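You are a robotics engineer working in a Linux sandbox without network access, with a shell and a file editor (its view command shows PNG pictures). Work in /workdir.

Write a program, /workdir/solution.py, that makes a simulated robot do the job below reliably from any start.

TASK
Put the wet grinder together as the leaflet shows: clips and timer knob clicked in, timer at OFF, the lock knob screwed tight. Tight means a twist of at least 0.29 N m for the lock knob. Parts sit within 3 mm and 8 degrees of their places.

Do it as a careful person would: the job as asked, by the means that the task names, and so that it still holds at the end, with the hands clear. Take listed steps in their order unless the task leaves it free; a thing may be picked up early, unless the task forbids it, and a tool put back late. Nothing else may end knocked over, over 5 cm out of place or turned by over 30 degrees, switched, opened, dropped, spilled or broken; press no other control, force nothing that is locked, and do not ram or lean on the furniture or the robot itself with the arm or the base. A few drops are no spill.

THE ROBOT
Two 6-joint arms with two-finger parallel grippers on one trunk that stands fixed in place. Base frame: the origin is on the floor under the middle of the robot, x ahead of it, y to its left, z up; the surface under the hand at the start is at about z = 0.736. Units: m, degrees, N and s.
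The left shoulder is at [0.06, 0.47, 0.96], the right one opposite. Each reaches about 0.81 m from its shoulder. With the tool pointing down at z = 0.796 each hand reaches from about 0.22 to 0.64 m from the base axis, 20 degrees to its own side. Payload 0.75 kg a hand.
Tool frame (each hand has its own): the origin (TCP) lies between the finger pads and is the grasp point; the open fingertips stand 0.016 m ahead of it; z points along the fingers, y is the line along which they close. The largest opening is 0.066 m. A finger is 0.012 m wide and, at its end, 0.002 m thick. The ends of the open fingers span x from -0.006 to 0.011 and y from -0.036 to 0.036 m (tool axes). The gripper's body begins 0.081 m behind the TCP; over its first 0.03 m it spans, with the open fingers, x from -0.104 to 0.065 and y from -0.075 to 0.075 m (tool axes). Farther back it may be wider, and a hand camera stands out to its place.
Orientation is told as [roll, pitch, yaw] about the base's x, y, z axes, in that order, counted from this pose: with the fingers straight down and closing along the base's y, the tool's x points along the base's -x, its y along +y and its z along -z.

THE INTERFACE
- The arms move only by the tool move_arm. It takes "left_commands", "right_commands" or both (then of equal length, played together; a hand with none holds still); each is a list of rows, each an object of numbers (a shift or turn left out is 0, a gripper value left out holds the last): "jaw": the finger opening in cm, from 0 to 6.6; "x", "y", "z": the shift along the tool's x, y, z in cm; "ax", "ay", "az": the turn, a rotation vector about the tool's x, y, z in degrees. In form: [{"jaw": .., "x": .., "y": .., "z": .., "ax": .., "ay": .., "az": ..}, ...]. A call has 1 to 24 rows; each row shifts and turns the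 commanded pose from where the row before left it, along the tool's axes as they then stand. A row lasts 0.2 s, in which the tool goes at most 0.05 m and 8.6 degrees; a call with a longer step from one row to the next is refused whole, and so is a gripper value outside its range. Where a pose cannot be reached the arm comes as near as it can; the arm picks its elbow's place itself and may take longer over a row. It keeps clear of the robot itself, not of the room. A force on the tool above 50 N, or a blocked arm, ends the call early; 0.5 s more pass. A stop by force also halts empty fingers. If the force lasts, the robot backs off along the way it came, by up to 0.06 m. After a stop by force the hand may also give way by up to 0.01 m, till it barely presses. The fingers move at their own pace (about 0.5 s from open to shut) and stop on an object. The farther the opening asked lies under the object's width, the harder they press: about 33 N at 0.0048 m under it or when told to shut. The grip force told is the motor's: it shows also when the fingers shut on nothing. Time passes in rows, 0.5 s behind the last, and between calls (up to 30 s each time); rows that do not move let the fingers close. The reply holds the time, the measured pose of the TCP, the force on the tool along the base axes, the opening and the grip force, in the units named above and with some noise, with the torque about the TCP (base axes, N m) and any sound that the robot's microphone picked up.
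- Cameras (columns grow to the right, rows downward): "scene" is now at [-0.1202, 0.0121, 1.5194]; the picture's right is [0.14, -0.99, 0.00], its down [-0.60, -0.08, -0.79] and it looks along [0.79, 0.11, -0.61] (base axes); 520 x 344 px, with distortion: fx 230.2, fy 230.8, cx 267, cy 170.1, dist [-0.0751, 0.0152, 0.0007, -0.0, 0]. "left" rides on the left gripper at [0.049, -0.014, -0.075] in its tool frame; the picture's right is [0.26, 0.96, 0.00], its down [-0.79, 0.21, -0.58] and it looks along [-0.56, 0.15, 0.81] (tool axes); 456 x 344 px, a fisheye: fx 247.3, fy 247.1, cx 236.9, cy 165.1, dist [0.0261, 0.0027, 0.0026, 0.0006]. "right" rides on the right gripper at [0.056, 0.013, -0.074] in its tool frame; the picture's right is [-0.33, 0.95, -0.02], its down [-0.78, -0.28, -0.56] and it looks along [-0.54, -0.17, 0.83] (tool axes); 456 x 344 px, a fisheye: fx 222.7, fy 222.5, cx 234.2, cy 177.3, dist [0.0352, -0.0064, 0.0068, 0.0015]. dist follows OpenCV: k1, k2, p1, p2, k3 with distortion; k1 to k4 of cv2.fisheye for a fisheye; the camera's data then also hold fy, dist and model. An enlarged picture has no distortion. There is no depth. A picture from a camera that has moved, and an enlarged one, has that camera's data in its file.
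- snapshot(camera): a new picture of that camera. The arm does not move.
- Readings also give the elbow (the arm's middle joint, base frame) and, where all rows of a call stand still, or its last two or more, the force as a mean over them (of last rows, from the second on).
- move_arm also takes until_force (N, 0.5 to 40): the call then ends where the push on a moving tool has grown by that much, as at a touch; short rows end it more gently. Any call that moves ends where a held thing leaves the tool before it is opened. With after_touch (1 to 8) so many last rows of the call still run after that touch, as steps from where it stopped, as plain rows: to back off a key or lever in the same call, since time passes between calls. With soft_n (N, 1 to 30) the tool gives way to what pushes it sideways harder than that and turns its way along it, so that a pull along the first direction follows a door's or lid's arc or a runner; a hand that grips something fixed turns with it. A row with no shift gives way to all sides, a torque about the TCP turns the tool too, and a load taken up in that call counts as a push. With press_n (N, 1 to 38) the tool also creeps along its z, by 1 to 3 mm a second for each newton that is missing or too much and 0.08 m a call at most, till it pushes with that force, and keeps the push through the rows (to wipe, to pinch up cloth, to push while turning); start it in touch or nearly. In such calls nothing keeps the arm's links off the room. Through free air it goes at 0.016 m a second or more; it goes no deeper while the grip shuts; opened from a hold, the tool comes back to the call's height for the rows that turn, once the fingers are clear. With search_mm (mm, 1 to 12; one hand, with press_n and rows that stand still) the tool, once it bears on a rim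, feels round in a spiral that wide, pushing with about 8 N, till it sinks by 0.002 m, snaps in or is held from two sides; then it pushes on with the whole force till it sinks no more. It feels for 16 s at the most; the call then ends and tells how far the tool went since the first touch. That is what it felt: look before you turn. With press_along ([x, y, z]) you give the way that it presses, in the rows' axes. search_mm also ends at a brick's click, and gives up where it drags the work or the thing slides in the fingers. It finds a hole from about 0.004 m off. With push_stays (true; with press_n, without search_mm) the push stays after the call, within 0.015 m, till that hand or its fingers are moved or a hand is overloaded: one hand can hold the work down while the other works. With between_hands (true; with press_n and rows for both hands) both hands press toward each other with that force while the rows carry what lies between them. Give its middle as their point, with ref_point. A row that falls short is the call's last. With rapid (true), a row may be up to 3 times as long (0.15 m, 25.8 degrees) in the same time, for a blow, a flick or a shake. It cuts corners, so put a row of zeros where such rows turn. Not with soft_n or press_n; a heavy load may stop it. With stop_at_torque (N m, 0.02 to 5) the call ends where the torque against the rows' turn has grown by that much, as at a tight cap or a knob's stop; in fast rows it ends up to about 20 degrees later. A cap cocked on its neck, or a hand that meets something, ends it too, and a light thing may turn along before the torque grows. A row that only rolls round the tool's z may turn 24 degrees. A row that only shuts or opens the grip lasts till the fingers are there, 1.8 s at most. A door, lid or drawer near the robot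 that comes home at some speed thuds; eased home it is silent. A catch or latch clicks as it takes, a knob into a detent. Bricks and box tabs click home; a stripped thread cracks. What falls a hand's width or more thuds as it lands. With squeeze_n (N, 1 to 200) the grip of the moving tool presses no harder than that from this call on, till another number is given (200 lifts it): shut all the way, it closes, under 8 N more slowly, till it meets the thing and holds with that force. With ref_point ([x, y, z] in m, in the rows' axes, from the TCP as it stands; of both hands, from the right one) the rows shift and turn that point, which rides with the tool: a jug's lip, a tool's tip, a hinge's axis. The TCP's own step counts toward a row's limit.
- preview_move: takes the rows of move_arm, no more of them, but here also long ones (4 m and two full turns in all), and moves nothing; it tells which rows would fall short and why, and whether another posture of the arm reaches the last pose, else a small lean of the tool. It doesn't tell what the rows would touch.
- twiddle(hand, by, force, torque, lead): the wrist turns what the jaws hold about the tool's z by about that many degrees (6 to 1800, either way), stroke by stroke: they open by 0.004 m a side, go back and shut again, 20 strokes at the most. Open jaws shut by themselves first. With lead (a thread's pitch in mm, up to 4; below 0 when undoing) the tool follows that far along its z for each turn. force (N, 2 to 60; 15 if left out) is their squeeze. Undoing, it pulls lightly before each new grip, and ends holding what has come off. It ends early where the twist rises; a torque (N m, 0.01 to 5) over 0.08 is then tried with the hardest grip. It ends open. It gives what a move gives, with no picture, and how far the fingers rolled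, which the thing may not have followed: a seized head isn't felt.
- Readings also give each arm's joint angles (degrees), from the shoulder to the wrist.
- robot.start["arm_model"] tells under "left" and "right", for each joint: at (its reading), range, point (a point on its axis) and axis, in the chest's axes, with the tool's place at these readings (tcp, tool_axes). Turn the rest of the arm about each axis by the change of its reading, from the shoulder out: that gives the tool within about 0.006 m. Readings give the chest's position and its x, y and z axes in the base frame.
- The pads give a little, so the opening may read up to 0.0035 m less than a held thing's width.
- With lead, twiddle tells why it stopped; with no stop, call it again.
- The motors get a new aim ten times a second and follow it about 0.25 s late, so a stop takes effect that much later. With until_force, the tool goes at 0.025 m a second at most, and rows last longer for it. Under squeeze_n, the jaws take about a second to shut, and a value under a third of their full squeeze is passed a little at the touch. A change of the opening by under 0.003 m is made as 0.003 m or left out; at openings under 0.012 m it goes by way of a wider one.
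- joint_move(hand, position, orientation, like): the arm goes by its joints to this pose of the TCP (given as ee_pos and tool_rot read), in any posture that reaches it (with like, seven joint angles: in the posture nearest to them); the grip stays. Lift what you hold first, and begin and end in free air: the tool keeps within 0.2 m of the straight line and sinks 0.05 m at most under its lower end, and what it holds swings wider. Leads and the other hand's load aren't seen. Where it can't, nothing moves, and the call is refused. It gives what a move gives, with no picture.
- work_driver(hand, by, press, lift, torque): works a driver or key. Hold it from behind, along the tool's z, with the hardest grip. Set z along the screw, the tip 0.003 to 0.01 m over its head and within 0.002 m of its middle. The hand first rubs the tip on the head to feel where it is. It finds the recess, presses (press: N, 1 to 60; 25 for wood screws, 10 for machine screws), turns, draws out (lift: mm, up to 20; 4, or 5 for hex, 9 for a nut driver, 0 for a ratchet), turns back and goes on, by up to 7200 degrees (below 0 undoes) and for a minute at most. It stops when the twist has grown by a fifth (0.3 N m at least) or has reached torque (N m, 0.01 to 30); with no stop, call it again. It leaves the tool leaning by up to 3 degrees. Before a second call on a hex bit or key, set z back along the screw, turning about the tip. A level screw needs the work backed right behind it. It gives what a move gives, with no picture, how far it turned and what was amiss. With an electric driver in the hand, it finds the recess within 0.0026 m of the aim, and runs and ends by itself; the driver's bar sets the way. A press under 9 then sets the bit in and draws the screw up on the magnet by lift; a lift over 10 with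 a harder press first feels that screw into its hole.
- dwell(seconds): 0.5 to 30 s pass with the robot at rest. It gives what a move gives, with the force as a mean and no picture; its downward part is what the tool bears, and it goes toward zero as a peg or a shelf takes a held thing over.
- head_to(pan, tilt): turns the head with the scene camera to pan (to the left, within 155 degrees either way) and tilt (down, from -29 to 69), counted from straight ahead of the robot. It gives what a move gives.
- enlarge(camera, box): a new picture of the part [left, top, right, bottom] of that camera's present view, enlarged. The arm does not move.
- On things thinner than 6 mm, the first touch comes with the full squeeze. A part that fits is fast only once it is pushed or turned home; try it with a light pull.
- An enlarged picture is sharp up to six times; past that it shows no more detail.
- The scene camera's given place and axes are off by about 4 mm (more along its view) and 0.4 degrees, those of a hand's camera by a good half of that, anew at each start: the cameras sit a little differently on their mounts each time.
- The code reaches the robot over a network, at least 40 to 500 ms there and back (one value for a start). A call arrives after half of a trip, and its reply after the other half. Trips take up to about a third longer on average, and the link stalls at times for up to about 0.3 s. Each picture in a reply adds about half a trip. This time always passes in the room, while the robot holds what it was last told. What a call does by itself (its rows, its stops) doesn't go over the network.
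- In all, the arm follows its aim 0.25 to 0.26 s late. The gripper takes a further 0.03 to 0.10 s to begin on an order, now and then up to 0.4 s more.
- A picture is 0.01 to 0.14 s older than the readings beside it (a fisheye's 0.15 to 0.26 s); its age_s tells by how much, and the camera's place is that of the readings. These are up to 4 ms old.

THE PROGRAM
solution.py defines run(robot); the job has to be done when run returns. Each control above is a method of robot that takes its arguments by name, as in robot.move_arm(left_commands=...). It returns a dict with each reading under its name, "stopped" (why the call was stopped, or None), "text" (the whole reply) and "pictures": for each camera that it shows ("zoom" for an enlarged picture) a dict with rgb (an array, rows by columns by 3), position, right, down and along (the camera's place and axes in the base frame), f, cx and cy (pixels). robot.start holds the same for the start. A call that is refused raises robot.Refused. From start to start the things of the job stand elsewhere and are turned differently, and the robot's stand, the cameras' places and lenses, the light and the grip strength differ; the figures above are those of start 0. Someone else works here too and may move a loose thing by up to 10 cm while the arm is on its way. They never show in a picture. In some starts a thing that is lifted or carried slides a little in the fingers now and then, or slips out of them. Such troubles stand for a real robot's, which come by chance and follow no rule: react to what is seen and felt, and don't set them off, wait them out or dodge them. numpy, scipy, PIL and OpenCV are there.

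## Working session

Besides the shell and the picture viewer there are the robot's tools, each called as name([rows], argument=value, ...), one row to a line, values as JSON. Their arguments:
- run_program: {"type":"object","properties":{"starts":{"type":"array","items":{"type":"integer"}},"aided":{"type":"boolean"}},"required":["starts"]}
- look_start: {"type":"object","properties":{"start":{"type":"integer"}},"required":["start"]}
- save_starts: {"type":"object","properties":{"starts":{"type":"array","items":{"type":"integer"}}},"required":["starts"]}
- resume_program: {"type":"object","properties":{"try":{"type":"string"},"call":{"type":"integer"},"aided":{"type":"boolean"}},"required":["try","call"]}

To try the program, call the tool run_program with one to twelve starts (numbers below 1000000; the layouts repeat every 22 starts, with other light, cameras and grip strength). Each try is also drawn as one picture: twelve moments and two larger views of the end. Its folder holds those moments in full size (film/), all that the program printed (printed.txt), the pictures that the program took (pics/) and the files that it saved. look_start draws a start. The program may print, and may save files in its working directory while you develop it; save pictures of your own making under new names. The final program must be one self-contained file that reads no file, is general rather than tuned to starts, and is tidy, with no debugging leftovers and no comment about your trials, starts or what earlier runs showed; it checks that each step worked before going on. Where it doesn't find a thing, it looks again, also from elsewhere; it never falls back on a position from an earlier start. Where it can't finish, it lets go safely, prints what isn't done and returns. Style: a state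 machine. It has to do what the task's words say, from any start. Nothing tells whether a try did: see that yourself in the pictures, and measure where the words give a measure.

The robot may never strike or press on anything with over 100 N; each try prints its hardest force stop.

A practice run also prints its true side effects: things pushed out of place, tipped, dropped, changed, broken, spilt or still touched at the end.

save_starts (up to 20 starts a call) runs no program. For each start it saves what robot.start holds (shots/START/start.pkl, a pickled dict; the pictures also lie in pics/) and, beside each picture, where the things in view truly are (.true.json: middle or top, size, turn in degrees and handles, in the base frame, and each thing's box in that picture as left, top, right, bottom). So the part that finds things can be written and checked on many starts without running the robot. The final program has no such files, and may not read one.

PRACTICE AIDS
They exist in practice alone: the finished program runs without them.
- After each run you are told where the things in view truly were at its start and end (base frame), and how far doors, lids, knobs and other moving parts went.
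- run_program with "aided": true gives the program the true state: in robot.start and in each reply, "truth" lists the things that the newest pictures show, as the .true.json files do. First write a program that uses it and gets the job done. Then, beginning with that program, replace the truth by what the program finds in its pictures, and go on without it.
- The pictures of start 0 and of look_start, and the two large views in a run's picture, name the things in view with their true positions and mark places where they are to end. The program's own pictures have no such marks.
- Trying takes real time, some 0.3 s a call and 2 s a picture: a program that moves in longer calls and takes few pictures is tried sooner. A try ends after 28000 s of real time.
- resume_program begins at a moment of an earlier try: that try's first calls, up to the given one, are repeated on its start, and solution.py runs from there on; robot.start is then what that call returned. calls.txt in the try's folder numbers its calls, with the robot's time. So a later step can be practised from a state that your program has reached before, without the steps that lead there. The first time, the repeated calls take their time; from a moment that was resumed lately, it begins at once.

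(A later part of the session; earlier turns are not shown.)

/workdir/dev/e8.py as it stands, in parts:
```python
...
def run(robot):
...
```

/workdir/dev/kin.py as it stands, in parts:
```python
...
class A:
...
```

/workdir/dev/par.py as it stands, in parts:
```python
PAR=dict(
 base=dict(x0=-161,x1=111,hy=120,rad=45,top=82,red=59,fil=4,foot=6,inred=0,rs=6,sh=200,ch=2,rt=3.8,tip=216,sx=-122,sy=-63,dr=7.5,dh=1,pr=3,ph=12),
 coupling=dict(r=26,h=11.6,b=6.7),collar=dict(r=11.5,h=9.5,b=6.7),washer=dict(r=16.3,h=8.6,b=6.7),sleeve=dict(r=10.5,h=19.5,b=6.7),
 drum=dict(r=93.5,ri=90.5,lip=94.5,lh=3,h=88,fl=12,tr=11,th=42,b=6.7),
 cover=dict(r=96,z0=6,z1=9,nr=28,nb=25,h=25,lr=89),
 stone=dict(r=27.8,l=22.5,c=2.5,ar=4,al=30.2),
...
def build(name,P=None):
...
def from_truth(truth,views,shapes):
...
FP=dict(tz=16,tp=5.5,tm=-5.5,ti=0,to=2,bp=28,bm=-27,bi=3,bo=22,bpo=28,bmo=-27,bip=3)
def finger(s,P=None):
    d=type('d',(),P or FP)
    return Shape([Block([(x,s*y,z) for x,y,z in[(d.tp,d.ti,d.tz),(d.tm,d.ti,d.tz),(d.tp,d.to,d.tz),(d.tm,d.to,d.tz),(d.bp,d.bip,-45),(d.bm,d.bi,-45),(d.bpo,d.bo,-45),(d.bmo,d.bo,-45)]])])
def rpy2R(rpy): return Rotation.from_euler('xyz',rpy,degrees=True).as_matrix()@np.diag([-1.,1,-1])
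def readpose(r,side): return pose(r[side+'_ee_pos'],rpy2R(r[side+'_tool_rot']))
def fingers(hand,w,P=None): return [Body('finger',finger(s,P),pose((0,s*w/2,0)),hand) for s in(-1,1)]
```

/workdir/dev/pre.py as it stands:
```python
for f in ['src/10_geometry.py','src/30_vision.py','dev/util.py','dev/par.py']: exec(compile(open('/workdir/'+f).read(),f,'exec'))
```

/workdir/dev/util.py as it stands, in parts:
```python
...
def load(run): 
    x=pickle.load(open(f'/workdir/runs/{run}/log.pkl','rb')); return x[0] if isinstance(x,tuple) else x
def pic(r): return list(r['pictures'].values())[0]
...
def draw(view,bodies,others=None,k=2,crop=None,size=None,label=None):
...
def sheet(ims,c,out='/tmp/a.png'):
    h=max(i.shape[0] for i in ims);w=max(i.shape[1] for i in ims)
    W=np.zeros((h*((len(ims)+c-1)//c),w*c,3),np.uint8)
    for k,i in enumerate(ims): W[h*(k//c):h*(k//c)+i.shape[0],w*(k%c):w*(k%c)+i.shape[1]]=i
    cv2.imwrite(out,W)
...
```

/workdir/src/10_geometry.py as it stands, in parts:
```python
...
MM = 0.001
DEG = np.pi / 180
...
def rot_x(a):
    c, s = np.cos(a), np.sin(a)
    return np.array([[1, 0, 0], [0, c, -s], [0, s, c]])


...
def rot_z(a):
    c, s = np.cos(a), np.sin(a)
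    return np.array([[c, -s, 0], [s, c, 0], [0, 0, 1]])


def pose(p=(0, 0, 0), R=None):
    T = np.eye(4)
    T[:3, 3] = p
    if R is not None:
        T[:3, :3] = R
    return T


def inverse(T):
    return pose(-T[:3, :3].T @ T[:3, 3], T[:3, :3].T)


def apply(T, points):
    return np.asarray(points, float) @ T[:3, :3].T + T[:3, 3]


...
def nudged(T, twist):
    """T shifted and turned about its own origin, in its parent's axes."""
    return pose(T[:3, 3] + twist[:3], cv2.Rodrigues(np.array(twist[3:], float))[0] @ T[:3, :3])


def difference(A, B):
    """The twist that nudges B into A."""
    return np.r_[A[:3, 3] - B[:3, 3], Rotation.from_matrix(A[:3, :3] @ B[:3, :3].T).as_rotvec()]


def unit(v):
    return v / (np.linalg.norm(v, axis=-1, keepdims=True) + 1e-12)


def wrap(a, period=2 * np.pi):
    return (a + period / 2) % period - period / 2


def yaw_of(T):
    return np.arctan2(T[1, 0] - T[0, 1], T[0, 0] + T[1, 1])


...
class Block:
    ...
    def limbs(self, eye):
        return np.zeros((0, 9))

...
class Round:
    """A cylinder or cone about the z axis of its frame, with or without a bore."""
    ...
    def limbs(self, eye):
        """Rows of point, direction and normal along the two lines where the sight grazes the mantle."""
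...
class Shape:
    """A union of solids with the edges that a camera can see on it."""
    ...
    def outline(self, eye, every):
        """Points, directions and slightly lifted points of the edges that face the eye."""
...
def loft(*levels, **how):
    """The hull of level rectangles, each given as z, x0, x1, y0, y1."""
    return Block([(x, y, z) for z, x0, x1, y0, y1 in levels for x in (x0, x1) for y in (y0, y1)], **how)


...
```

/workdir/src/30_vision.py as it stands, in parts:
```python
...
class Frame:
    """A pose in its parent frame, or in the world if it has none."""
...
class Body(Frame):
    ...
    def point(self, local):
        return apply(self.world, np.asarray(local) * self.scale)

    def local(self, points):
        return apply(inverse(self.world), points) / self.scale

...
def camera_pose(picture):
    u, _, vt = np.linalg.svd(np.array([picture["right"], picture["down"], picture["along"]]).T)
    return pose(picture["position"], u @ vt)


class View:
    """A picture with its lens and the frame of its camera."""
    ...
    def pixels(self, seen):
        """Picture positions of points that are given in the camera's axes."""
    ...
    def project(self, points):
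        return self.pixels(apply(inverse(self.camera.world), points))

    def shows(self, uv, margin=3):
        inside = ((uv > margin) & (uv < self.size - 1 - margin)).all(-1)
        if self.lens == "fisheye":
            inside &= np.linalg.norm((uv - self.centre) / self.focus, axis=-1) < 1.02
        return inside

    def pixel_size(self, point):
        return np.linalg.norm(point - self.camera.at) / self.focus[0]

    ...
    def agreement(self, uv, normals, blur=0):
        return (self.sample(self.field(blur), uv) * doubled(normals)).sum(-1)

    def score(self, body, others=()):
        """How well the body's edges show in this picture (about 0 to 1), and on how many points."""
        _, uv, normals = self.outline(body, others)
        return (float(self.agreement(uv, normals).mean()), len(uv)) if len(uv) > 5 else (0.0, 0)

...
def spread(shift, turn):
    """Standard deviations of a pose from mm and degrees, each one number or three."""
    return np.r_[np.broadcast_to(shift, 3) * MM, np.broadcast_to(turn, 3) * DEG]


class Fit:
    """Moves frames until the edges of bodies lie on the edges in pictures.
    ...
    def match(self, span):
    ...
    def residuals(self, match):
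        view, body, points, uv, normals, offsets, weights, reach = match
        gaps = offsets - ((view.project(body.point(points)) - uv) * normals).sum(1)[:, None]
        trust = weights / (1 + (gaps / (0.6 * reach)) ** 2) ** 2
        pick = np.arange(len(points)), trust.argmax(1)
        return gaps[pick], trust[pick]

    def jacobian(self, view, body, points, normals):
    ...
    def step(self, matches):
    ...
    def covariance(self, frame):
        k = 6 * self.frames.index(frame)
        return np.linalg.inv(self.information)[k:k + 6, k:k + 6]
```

```bash
cd /workdir && python - <<'E'
s=open('dev/par.py').read()
i=s.index('FP=dict');j=s.index('def rpy2R')
s=s[:i]+'''def finger(s,P=None):
    return Shape([loft((17.1,-2.6,7.2,s*.2,s*1.4),(-35,-21.2,17.3,s*5.5,s*24.7)),loft((-35,-21.2,17.3,s*5.5,s*24.7),(-62,-31,20,s*6.5,s*24.7),(-78,-31,20,s*6.5,s*24.7),drawn=False),Round(6.2,24.7,22,at=(12.9,0,-62.7),axes=rot_x(-s*np.pi/2),drawn=False)])
FSH={s:finger(s) for s in(-1,1)}
'''+s[j:]
s=s.replace("Body('finger',finger(s,P)","Body('finger',FSH[s]")
open('dev/par.py','w').write(s)
E
cat > dev/cal.py <<'E'
exec(open('/workdir/dev/pre.py').read())
L=load('011_start6');shapes={n:build(n) for n in PAR}
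SC=Frame(camera_pose(pic(L[0])));SV=[View(pic(r),SC) for r in L[1:5]]
B=from_truth(L[0]['truth'],SV,shapes)
for b in B:
    if b.name=='base': R=rot_z(wrap(yaw_of(b.T),np.pi/2));b.T=pose(b.middle-R@b.shape.middle*b.scale,R)
T0=SC.T
pairs=[(v,b) for v in SV for b in B]
Fit(pairs,{SC:spread(4,.4)},B).run(15,10,6,4,3)
Fit(pairs,{SC:spread(4,.4),**{b:spread(.5,[.01,.01,1]) for b in B}},B).run(3,2,1.5)
print('scene cam err',difference(SC.T,T0)/spread(1,1))
sheet([draw(v,B,k=1.5) for v in SV],2,'/tmp/b.png')
out=[];ims=[]
for side in('right','left'):
    H=Frame();J=[r for r in L if r['tag']=='jaw' and r['cam']==side]
    C=Frame(inverse(readpose(J[0]['read'],side))@camera_pose(pic(J[0])),H);pairs=[]
    for r in J:
        F=fingers(H,r['read'][side+'_gripper_width']);v=View(pic(r),C,F);pairs+=[(v,f) for f in F]
    M0=C.T;Fit(pairs,{C:spread(2.3,.23)}).run(4,3,2,1,.7);print(side,difference(C.T,M0)/spread(1,1));M=C.T
    for r in L:
        if r['tag']!='cal' or r['cam']!=side: continue
        H=Frame(readpose(r['read'],side));H0=H.T;C=Frame(M,H);v=View(pic(r),C,fingers(H,r['read'][side+'_gripper_width']))
        P=[];N=[]
        for b in B:
            p,uv,n=v.outline(b,B);P.append(b.point(p));N.append(n)
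        P=np.vstack(P);N=np.vstack(N);k=max(1,len(P)//250);P=P[::k];N=N[::k]
        g=np.arange(-8,8.1,1)*DEG;RV=np.array(np.meshgrid(g,g,g[::2])).reshape(3,-1).T;RM=Rotation.from_rotvec(RV).as_matrix()
        seen=apply(inverse(C.world),P)@RM;uv=v.pixels(seen);sc=(v.agreement(uv,N[None],2.5)*v.shows(uv)).mean(1)
        best=None
        for i in np.argsort(-sc)[[0,3,10]]:
            H.T=H0@M@pose(R=RM[i])@inverse(M)
            f=Fit([(v,b) for b in B],{H:spread(10,4)},B);f.run(8,6,4,3,2,1.5)
            S=np.array([v.score(b,B) for b in B]);s=S[:,0]@S[:,1]/S[:,1].sum()
            if best is None or s>best[0]: best=(s,H.T,f.covariance(H))
            if s>.5: break
        H.T=best[1];d=difference(H.T,H0)/spread(1,1)
        print(side,'%.2f'%best[0],H0[:3,3],d.round(1),(np.sqrt(np.diag(best[2]))/spread(1,1)).round(1),r['read'][side+'_joint angles'])
        out.append(dict(side=side,read=r['read'],T=H.T,H0=H0,cov=best[2],s=best[0]));ims.append(draw(v,B,k=.85,label='%d %.2f'%(len(out)-1,best[0])))
pickle.dump(out,open('dev/cal11.pkl','wb'));sheet(ims[::3],4)
E
time python dev/cal.py
```

```text
scene cam err [ 4.874  1.17   4.234  0.142  0.298 -0.082]
right [ 3.346 -1.826  0.505 -0.388  0.215 -0.166]
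right 0.66 [ 0.475 -0.344  0.889] [-0.5 -0.2 -0.4 -0.7 -0.9  0.3] [0.2 0.1 0.1 0.  0.1 0. ] [13.2, 17.1, 0.0, 101.6, 9.9, 54.5, -64.9]
right 0.65 [ 0.42  -0.289  0.913] [-0.9  0.7 -0.4 -0.6 -1.2  0.4] [0.2 0.2 0.2 0.1 0.1 0. ] [26.9, 11.3, 0.0, 104.4, -0.3, 60.0, -8.7]
right 0.66 [ 0.337 -0.192  0.939] [-1.2  3.8 -0.4 -0.3 -0.9  0.5] [0.2 0.3 0.4 0.1 0.1 0. ] [53.9, 2.7, 0.0, 113.6, -22.6, 52.2, 114.4]
right 0.66 [ 0.366 -0.299  0.978] [-0.5  2.4  0.1 -1.  -1.   0.2] [0.3 0.4 0.3 0.1 0.1 0. ] [27.0, -2.8, 0.0, 109.4, 4.1, 68.3, 9.9]
right 0.62 [ 0.434 -0.278  0.867] [-2.1  1.3 -0.5 -0.7 -1.5  0.5] [0.1 0.2 0.1 0.1 0.1 0. ] [27.8, 14.5, 0.0, 111.0, -1.8, 42.1, 3.8]
right 0.63 [ 0.348 -0.349  0.953] [-1.1 -0.1  1.1 -0.8 -0.8  0.2] [0.2 0.2 0.3 0.1 0.1 0. ] [16.1, -14.3, 0.0, 128.5, 13.6, 50.9, -25.7]
right 0.64 [ 0.606 -0.29   0.977] [-2.8 -1.6  0.4 -0.4 -1.3 -0.6] [0.3 0.2 0.3 0.  0.1 0. ] [11.0, 28.2, 0.0, 71.9, 25.7, 57.1, -118.8]
right 0.62 [ 0.511 -0.223  0.866] [-1.8  0.6 -0.4 -0.9 -0.9  0. ] [0.1 0.1 0.1 0.  0.1 0. ] [22.6, 25.8, 0.0, 96.6, 26.5, 38.1, 3.0]
right 0.66 [ 0.516 -0.34   0.917] [-0.2 -0.7 -1.  -0.2 -0.9  0.2] [0.2 0.1 0.1 0.  0.1 0. ] [15.5, 25.3, 0.0, 82.0, 1.0, 71.1, -72.7]
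right 0.66 [ 0.404 -0.209  0.996] [-0.3  2.2 -0.1 -0.5 -0.9  0.1] [0.4 0.4 0.2 0.1 0.1 0. ] [39.0, 9.0, 0.0, 91.3, -4.1, 70.9, 71.5]
right 0.61 [ 0.559 -0.171  0.904] [-1.6  3.3  2.3 -0.  -0.9  0.2] [0.3 0.2 0.2 0.1 0.1 0. ] [35.6, 31.1, 0.0, 81.1, -21.5, 39.9, 103.4]
right 0.73 [ 0.351 -0.076  1.03 ] [ 0.4 -7.4  1.1  0.6 -0.6  0.1] [0.4 0.4 0.7 0.1 0.1 0.1] [48.1, 8.2, 0.0, 90.7, 16.6, 54.7, -97.4]
right 0.67 [ 0.537 -0.204  0.925] [-0.5 -1.1 -2.2 -0.1 -0.9 -0.5] [0.2 0.1 0.2 0.  0.1 0. ] [21.1, 28.4, 0.0, 80.4, 27.8, 55.1, -102.1]
right 0.67 [ 0.383 -0.203  0.989] [ 4.9 -3.1 -1.1  0.   0.   0.1] [0.4 0.2 0.4 0.1 0.1 0. ] [28.4, 1.8, 0.0, 106.8, 29.2, 56.4, -118.0]
right 0.65 [ 0.42  -0.34   1.022] [ 0.1  1.2 -0.5 -0.8 -1.   0.2] [0.5 0.6 0.4 0.1 0.1 0. ] [19.1, 5.0, 0.0, 91.1, 1.4, 84.2, -4.3]
right 0.62 [ 0.45  -0.317  0.925] [-0.9  1.2  0.9 -0.6 -0.8  0.3] [0.2 0.2 0.2 0.1 0.1 0.1] [21.2, 0.6, 0.0, 122.6, 0.8, 25.0, -38.8]
right 0.66 [ 0.391 -0.218  0.954] [-2.   2.  -0.3 -0.5 -1.2  0.3] [0.3 0.2 0.2 0.1 0.1 0. ] [38.3, 2.1, 0.0, 110.7, -3.0, 47.4, 52.3]
right 0.66 [ 0.451 -0.291  0.896] [-0.3 -1.2 -1.1 -0.3 -0.7  0.2] [0.2 0.1 0.1 0.  0.1 0. ] [17.1, 11.2, 0.0, 111.9, 25.0, 42.0, -100.6]
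right 0.66 [ 0.398 -0.106  1.021] [ 1.  -0.3 -0.   0.1 -0.7  0.1] [0.4 0.2 0.2 0.  0.1 0. ] [48.1, 20.9, 0.0, 69.2, -2.6, 80.4, 46.1]
right 0.63 [ 0.448 -0.321  1.002] [-0.9  0.7 -0.3 -0.9 -0.9 -0. ] [0.4 0.2 0.3 0.1 0.1 0. ] [15.3, 5.3, 0.0, 96.0, 12.9, 69.7, -20.4]
right 0.67 [ 0.391 -0.281  0.983] [-1.1  2.8 -0.3 -1.1 -1.2  0.1] [0.3 0.4 0.2 0.1 0.1 0. ] [28.0, 3.5, 0.0, 100.7, 3.5, 72.2, 11.4]
right 0.63 [ 0.416 -0.261  0.866] [-0.2  1.5 -0.  -0.4 -0.9  0.4] [0.2 0.2 0.1 0.1 0.1 0. ] [30.9, 19.2, 0.0, 102.5, -1.3, 57.6, 99.1]
right 0.64 [ 0.366 -0.218  0.997] [-1.3  2.9  1.2 -0.  -0.8  0.5] [0.4 0.5 0.4 0.1 0.1 0. ] [49.3, -5.8, 0.0, 114.5, -26.1, 50.0, 119.1]
right 0.66 [ 0.366 -0.351  0.906] [-0.3 -2.5 -1.5 -0.5 -0.4  0.3] [0.2 0.1 0.2 0.  0.1 0. ] [6.3, -6.9, 0.0, 135.7, 41.9, 39.4, -150.7]
right 0.67 [ 0.355 -0.268  0.922] [ 0.1  1.8  0.1 -0.4 -0.7  0.4] [0.3 0.4 0.3 0.1 0.1 0. ] [36.4, 4.0, 0.0, 112.7, -4.1, 60.7, 92.9]
right 0.66 [ 0.465 -0.248  0.914] [-0.2 -1.2 -1.6 -0.5 -0.7  0.1] [0.2 0.1 0.1 0.  0.1 0. ] [18.8, 14.9, 0.0, 104.3, 32.9, 47.3, -99.7]
right 0.77 [ 0.331 -0.231  0.902] [ 0.6 -1.  -0.2  0.1 -0.8  0.3] [0.2 0.1 0.3 0.  0.1 0. ] [38.5, 5.3, 0.0, 115.3, 6.3, 55.0, -78.3]
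right 0.63 [ 0.44  -0.317  0.922] [-1.7  0.6 -0.2 -0.5 -1.2  0.2] [0.2 0.2 0.2 0.1 0.1 0. ] [22.3, 5.2, 0.0, 112.8, -1.2, 45.0, -19.7]
right 0.65 [ 0.51  -0.128  0.998] [ 1.3  1.1  1.  -0.  -0.7 -0.1] [0.4 0.3 0.3 0.1 0.1 0. ] [40.9, 35.8, 0.0, 50.1, -10.5, 82.0, 88.0]
right 0.68 [ 0.43  -0.188  0.991] [ 5.8 -1.5 -6.1  0.4 -0.4  0.3] [0.4 0.2 0.5 0.1 0.1 0.1] [30.4, 7.1, 0.0, 99.1, 20.8, 51.8, -74.9]
left [ 1.489  0.023 -2.514  0.017 -0.035 -0.119]
left 0.62 [0.466 0.335 0.909] [-0.8  2.4  2.3  1.9 -2.4 -2.5] [0.1 0.2 0.2 0.  0.  0. ] [9.5, 5.9, 0.0, 120.7, 40.7, 31.0, -124.2]
left 0.76 [0.433 0.305 0.925] [ 0.   0.5  1.6  1.9 -2.3 -2.3] [0.2 0.2 0.2 0.  0.1 0. ] [15.6, 1.2, 0.0, 121.8, 31.4, 34.1, 2.5]
left 0.84 [0.558 0.236 0.964] [-0.7 -1.1  2.7 -0.3 -1.  -3.6] [0.4 0.4 0.2 0.1 0.1 0. ] [24.4, 40.1, 0.0, 47.5, 2.2, 89.0, 40.5]
left 0.55 [0.491 0.265 1.027] [-1.   0.1  1.8  0.3 -2.  -3.2] [0.4 0.2 0.3 0.  0.1 0. ] [21.9, 13.0, 0.0, 81.0, 8.8, 71.3, -66.5]
left 0.85 [0.426 0.34  0.961] [-1.4 -5.1  1.2  2.  -0.1 -3.5] [0.3 0.4 0.3 0.1 0.1 0.1] [32.1, -2.6, 0.0, 118.7, -34.3, 48.7, 16.5]
left 0.61 [0.371 0.013 1.003] [-2.3  0.2  3.  -0.8 -1.7 -3.2] [0.3 0.2 0.4 0.1 0.1 0. ] [53.7, 28.9, 0.0, 61.1, 5.9, 73.9, -59.9]
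left 0.61 [0.417 0.014 1.023] [-3.1 -0.1  2.7 -0.2 -1.1 -3.6] [0.4 0.2 0.3 0.1 0.1 0. ] [54.0, 44.7, 0.0, 28.5, -6.2, 95.7, -26.3]
left 0.83 [0.426 0.235 0.955] [-0.5 -1.5  0.6  0.3 -0.5 -3.7] [0.2 0.2 0.2 0.1 0.1 0. ] [35.9, 13.7, 0.0, 92.9, -7.5, 68.6, 47.7]
left 0.84 [0.446 0.175 0.993] [-1.9 -1.8  2.1 -0.1 -0.5 -3.7] [0.4 0.2 0.2 0.1 0.1 0. ] [40.0, 22.7, 0.0, 71.8, -6.3, 81.1, 100.6]
left 0.80 [0.491 0.329 1.013] [-4.6 -4.5 -2.3  0.6 -1.9 -2.9] [0.3 0.4 0.4 0.1 0.1 0. ] [18.9, 17.2, 0.0, 76.0, -1.7, 84.6, 19.6]
left 0.51 [0.455 0.215 1.016] [-0.7  1.1 -1.1 -0.5 -2.  -3.5] [0.5 0.2 0.4 0.  0.1 0. ] [31.0, 14.7, 0.0, 79.7, 4.4, 75.0, -46.4]
left 0.66 [0.422 0.08  1.026] [ 3.4 -0.3  3.2 -0.9 -0.2 -3.8] [0.3 0.3 0.3 0.1 0.1 0. ] [46.6, 39.5, 0.0, 36.6, 1.3, 102.7, -82.1]
left 0.59 [0.423 0.044 1.012] [ 1.7  2.9  2.9 -0.9 -1.9 -3.1] [0.3 0.3 0.3 0.1 0.1 0. ] [43.8, 28.0, 0.0, 62.7, 17.3, 70.8, -65.1]
left 0.88 [0.423 0.337 0.922] [-0.9 -3.5  1.9  1.2 -1.  -3.7] [0.2 0.4 0.2 0.1 0.1 0. ] [21.8, 7.3, 0.0, 108.3, -3.6, 59.0, 33.3]
real	0m27.476s
user	0m27.555s
sys	0m0.691s
```

View /tmp/a.png

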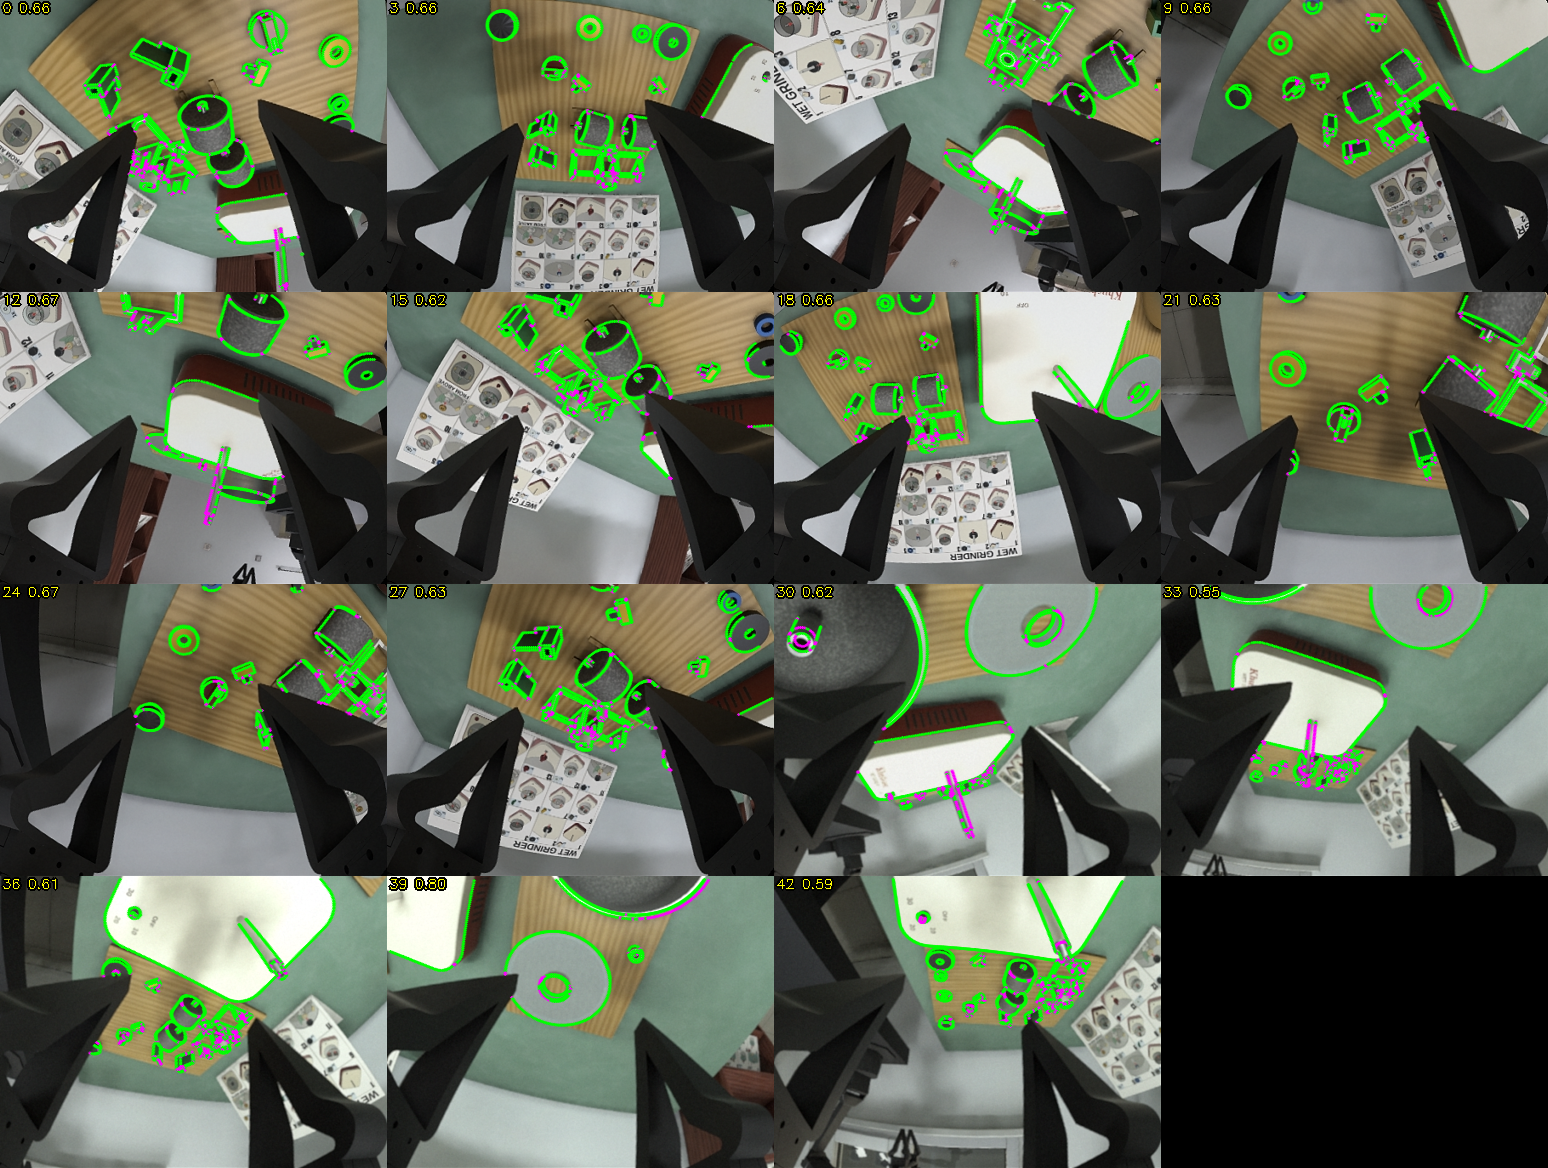

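```bash
cd /workdir && cat > dev/ba.py <<'E'
exec(open('/workdir/dev/pre.py').read())
from scipy.spatial import cKDTree
def dimjac(v,c,pts,uv,nn,alt):
    eye=c.local(v.camera.at)
    def rows(s):
        x=np.vstack([s.lines[:,:6]]+[q.limbs(eye)[:,:6] for q in s.solids]);return x[:,:3],x[:,3:]
    p0,d0=rows(c.shape);i0=cKDTree(p0).query(pts)[1];d=d0[i0];Jd=[]
    for s in alt:
        p1,d1=rows(s)
        if len(p1)==len(p0) and np.abs(p1[i0]-pts).max()<.00025: j=i0
        else: dist,j=cKDTree(np.c_[p1,abs(d1)*.003]).query(np.c_[pts,abs(d)*.003])
        e=p1[j]-pts
        dm=unit(d+d1[j]*np.sign((d*d1[j]).sum(1))[:,None]);e-=dm*(e*dm).sum(1)[:,None];e[np.linalg.norm(e,axis=1)>.00025]=0
        Jd.append(((v.project(c.point(pts+e))-v.project(c.point(pts)))*nn).sum(1)/.1)
    return np.array(Jd).T
def bundle(fit,B,span,names,FIXED={},maxpx=.0012):
    keys=[(n,k) for n in names for k in PAR[n] if k not in FIXED.get(n,[])]
    alt={n:[build(n,{**PAR[n],k:PAR[n][k]+.1}) for m,k in keys if m==n] for n in names}
    M=fit.match(span*MM)
    for _ in range(2): fit.step(M)
    n0=len(fit.prior);N=n0+len(keys);A=np.eye(N)/1.**2;A[:n0,:n0]=fit.prior
    b=np.zeros(N);b[:n0]=-fit.prior@np.concatenate([difference(f.T,T) for f,T in zip(fit.frames,fit.expected)]+[[0]])
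    for m in M:
        v,c,pts,uv,nn=m[:5];g,w=fit.residuals(m);w=w/np.hypot(.5,.1*MM/v.pixel_size(c.middle))**2/6
        J=np.zeros((len(pts),N));J[:,:n0]=fit.jacobian(v,c,pts,nn)
        if c.name in names and v.pixel_size(c.middle)<(maxpx*1.5 if c.name in('base','drum','cover') else maxpx*.7): J[:,[n0+i for i,k in enumerate(keys) if k[0]==c.name]]=dimjac(v,c,pts,uv,nn,alt[c.name])
        u=np.nonzero(np.abs(J).sum(0))[0];J=J[:,u];A[np.ix_(u,u)]+=J.T@(J*w[:,None]);b[u]+=J.T@(g*w)
    dx=np.linalg.solve(A,b);sd=np.sqrt(np.diag(np.linalg.inv(A)))[n0:]
    for k,f in enumerate(fit.frames): f.T=nudged(f.T,dx[6*k:6*k+6])
    for (n,k),x in zip(keys,dx[n0:]): PAR[n][k]=round(float(PAR[n][k]+x),2)
    for n in names:
        s=build(n)
        for c in B:
            if c.name==n: c.shape=s
    return {n:' '.join('%s=%.1f%s'%(k,PAR[n][k],'?' if s>.4 else '') for (m,k),s in zip(keys,sd) if m==n) for n in names}
if __name__=='__main__':
  PAR['drum'].update(lh=3);PAR['cover'].update(z0=7);PAR['base'].update(dh=2)
  L=load('011_start6');shapes={n:build(n) for n in PAR}
  SC=Frame(camera_pose(pic(L[0])));SV=[View(pic(r),SC) for r in L[1:5]]
  TR={(t['name'],tuple(np.round(t['centre'],2))):t for r in L[::-1] for t in r['truth']}
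  B=from_truth(list(TR.values()),SV,shapes);print([b.name for b in B],B[0].scale)
  for b in B:
    if b.name=='base': R=rot_z(wrap(yaw_of(b.T),np.pi/2));b.T=pose(b.middle-R@b.shape.middle*b.scale,R)
    b.T0=b.T
  SC.T=nudged(SC.T,np.array([4.874,1.17,4.234,0.142,0.298,-0.082])*spread(1,1))
  cal=pickle.load(open('dev/cal11.pkl','rb'));free={SC:spread(4,.4)};V=list(SV);k=-1;pairs=[];HS=[]
  MT={}
  for side,e in(('right',[3.346,-1.826,0.505,-0.388,0.215,-0.166]),('left',[1.489,0.023,-2.514,0.017,-0.035,-0.119])):
    r=[r for r in L if r['tag']=='jaw' and r['cam']==side][0];MT[side]=nudged(inverse(readpose(r['read'],side))@camera_pose(pic(r)),np.array(e)*spread(1,1))
  for r in L:
    side=r['cam']
    if r['tag']=='cal': k+=1;H=Frame(cal[k]['T']);free[H]=spread(10,3);HS.append(H)
    if r['tag'] in('cal','zoom'): V.append(View(pic(r),Frame(MT[side],H),fingers(H,r['read'][side+'_gripper_width'])))
  for b in B: free[b]=spread([1,1,.1],[.01,.01,3 if b.shape.period else .01])
  pairs=[(v,b) for v in V for b in B if len(v.outline(b,B)[0])>15 and (v in SV or v.pixel_size(b.middle)<.002)];print(len(pairs))
  f=Fit(pairs,free,B)
  for span in(4,3,3,2,2,1.5,1.5,1,1,.7):
    o=bundle(f,B,span,list(PAR),dict(base=['tip']));print(o['base'],flush=True)
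  for n in o: print(n,o[n])
  for b in B: print(b.name,(difference(b.T,b.T0)/spread(1,1)).round(1))
  for c,H in zip(cal,HS): c['T']=H.T;c['cov']=f.covariance(H)
  pickle.dump(cal,open('dev/cal11b.pkl','wb'));json.dump(PAR,open('dev/par2.json','w'))
  ims=[]
  for n in PAR:
    O=sorted([(v,b) for v,b in pairs if b.name==n],key=lambda o:-len(o[0].outline(o[1],B)[0]))
    ims+=[draw(v,[b],B,crop=12,size=390) for v,b in O[:{'base':3,'cradle':4,'drum':2,'wiper':2,'clip':2,'stone':2,'timer':2,'lock':2}.get(n,1)]]
  sheet(ims[:12],4);sheet(ims[12:],4,'/tmp/b.png')
E
time python dev/ba.py
```

```text
['base', 'coupling', 'drum', 'collar', 'cradle', 'stone', 'wiper', 'stone', 'wiper', 'sleeve', 'washer', 'cover', 'clip', 'clip', 'lock', 'timer'] 0.9903846153846154
443
x0=-160.3 x1=111.3 hy=119.0 rad=41.8 top=84.8 red=60.2 fil=8.8 foot=6.0? inred=-0.0? rs=5.6 sh=201.3 ch=2.2? rt=3.4 sx=-124.1 sy=-63.2 dr=7.2 dh=0.1 pr=2.7 ph=10.9
x0=-159.3 x1=111.4 hy=118.7 rad=42.1 top=85.4 red=60.9 fil=8.0 foot=6.0? inred=-0.0? rs=5.5 sh=201.8 ch=2.6? rt=3.3 sx=-123.5 sy=-63.0 dr=7.3 dh=-0.0 pr=2.7 ph=10.3
x0=-157.6 x1=111.3 hy=117.9 rad=41.5 top=85.3 red=60.8 fil=5.7 foot=6.0? inred=-0.0? rs=5.4 sh=202.2 ch=2.4? rt=3.2 sx=-122.4 sy=-63.3 dr=7.4 dh=0.2 pr=2.7 ph=10.2
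x0=-156.6 x1=111.6 hy=117.7 rad=41.3 top=85.2 red=60.9 fil=4.7 foot=6.0? inred=-0.0? rs=5.5 sh=202.4 ch=2.2? rt=3.1 sx=-121.7 sy=-63.4 dr=7.4 dh=0.3 pr=2.7 ph=10.0?
x0=-155.9 x1=112.0 hy=117.6 rad=41.2 top=85.1 red=60.9 fil=4.2 foot=6.0? inred=-0.0? rs=5.5 sh=202.4 ch=2.2? rt=3.2 sx=-121.1 sy=-63.5 dr=7.3 dh=0.3 pr=2.7 ph=9.5
x0=-155.6 x1=112.2 hy=117.6 rad=41.2 top=85.1 red=60.9 fil=4.0 foot=6.0? inred=-0.0? rs=5.6 sh=202.4 ch=2.3? rt=3.3 sx=-120.8 sy=-63.5 dr=7.3 dh=0.3 pr=2.7 ph=9.4
x0=-155.5 x1=112.3 hy=117.6 rad=41.2 top=85.1 red=60.9 fil=4.0 foot=6.0? inred=-0.0? rs=5.6 sh=202.4 ch=2.3? rt=3.4 sx=-120.7 sy=-63.5 dr=7.3 dh=0.2 pr=2.7 ph=9.3
x0=-155.4 x1=112.3 hy=117.5 rad=41.1 top=85.1 red=60.8 fil=3.9 foot=6.0? inred=-0.0? rs=5.6 sh=202.4 ch=2.4? rt=3.4 sx=-120.6 sy=-63.5 dr=7.3 dh=0.1 pr=2.7 ph=9.3
x0=-155.3 x1=112.3 hy=117.5 rad=41.1 top=85.1 red=60.8 fil=3.9 foot=6.0? inred=-0.0? rs=5.6 sh=202.4 ch=2.4? rt=3.5 sx=-120.6 sy=-63.5 dr=7.3 dh=0.1 pr=2.7 ph=9.3
x0=-155.3 x1=112.3 hy=117.5 rad=41.1 top=85.1 red=60.8 fil=3.8 foot=6.0? inred=-0.0? rs=5.6 sh=202.4 ch=2.6? rt=3.5 sx=-120.6 sy=-63.5 dr=7.2 dh=0.1 pr=2.7 ph=9.3
base x0=-155.3 x1=112.3 hy=117.5 rad=41.1 top=85.1 red=60.8 fil=3.8 foot=6.0? inred=-0.0? rs=5.6 sh=202.4 ch=2.6? rt=3.5 sx=-120.6 sy=-63.5 dr=7.2 dh=0.1 pr=2.7 ph=9.3
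coupling r=25.6 h=11.0 b=6.8
collar r=11.5 h=8.7 b=6.0
washer r=16.2 h=8.2 b=6.5
sleeve r=10.5? h=20.0? b=6.7?
drum r=93.7 ri=90.9 lip=95.7 lh=0.1 h=87.9 fl=12.0? tr=11.9 th=40.9? b=6.8
cover r=96.3 z0=8.4 z1=8.7 nr=23.2 nb=23.4 h=25.0 lr=89.0?
stone r=27.9 l=22.1 c=2.3 ar=4.8 al=29.9
wiper o=8.1 oy=10.0 i=4.1 iy=6.0 h=42.1 bl=42.0 bt=1.7 bh=33.9 fw=7.5 fl=26.7? fh=0.0
clip t=4.2 l=12.2 h0=11.5 h=22.5 tt=2.4 tw=5.0 tz=1.5 te=4.1
lock r=19.6 z0=14.7 z1=26.2 h=28.0? hr=10.7 tr=13.8?
timer r=16.7 z1=10.4 h=24.7 fw=5.3 f0=-14.8 f1=16.0 m0=2.7? m1=16.2 mw=1.3
cradle L=76.1 W=35.2 bar=5.0 bh=6.9 fo=5.7 sl=5.4 sz=12.8 fz=33.6? fh=37.8 f0=18.9 f1=13.4 f2=6.6 i0=14.5 i1=20.2 ih=43.5 ifz=39.8? if0=18.9 if1=13.5 if2=6.6 pz=43.4 pw=14.4 hr=12.6 h=62.8 b=5.9 tw=11.6 ty=55.9 py=45.2 ps=5.8 pt=3.9 ph=32.3 pc=1.7? pe=0.7 th=6.8
base [-2.7  1.4 -0.  -0.   0.  -0.4]
coupling [-0.4  0.5 -0.   0.   0.  -0. ]
drum [ 0.3  1.9  0.  -0.   0.   0. ]
collar [-0.2 -0.2  0.1  0.  -0.  -0. ]
cradle [ 0.7 -0.8 -0.2  0.  -0.   0.1]
stone [ 0.1 -0.2  0.4  0.  -0.   0.2]
wiper [ 1.2 -0.6 -0.  -0.  -0.  -0.5]
stone [ 0.5 -0.1 -0.2 -0.   0.   0.2]
wiper [ 0.8 -1.7  0.1 -0.  -0.  -0. ]
sleeve [ 0.1  1.8 -0.  -0.  -0.   0. ]
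washer [-0.8 -0.6 -0.2  0.  -0.   0. ]
cover [ 1.5  1.2 -0.   0.  -0.  -0. ]
clip [-0.6 -0.1  0.1  0.   0.  -1.1]
clip [-0.3 -0.9  0.1  0.   0.  -1.3]
lock [-0. -1. -0.  0.  0. -0.]
timer [ 0.  -1.  -0.1  0.   0.  -0.8]
real	4m9.380s
user	4m16.434s
sys	0m14.283s
```

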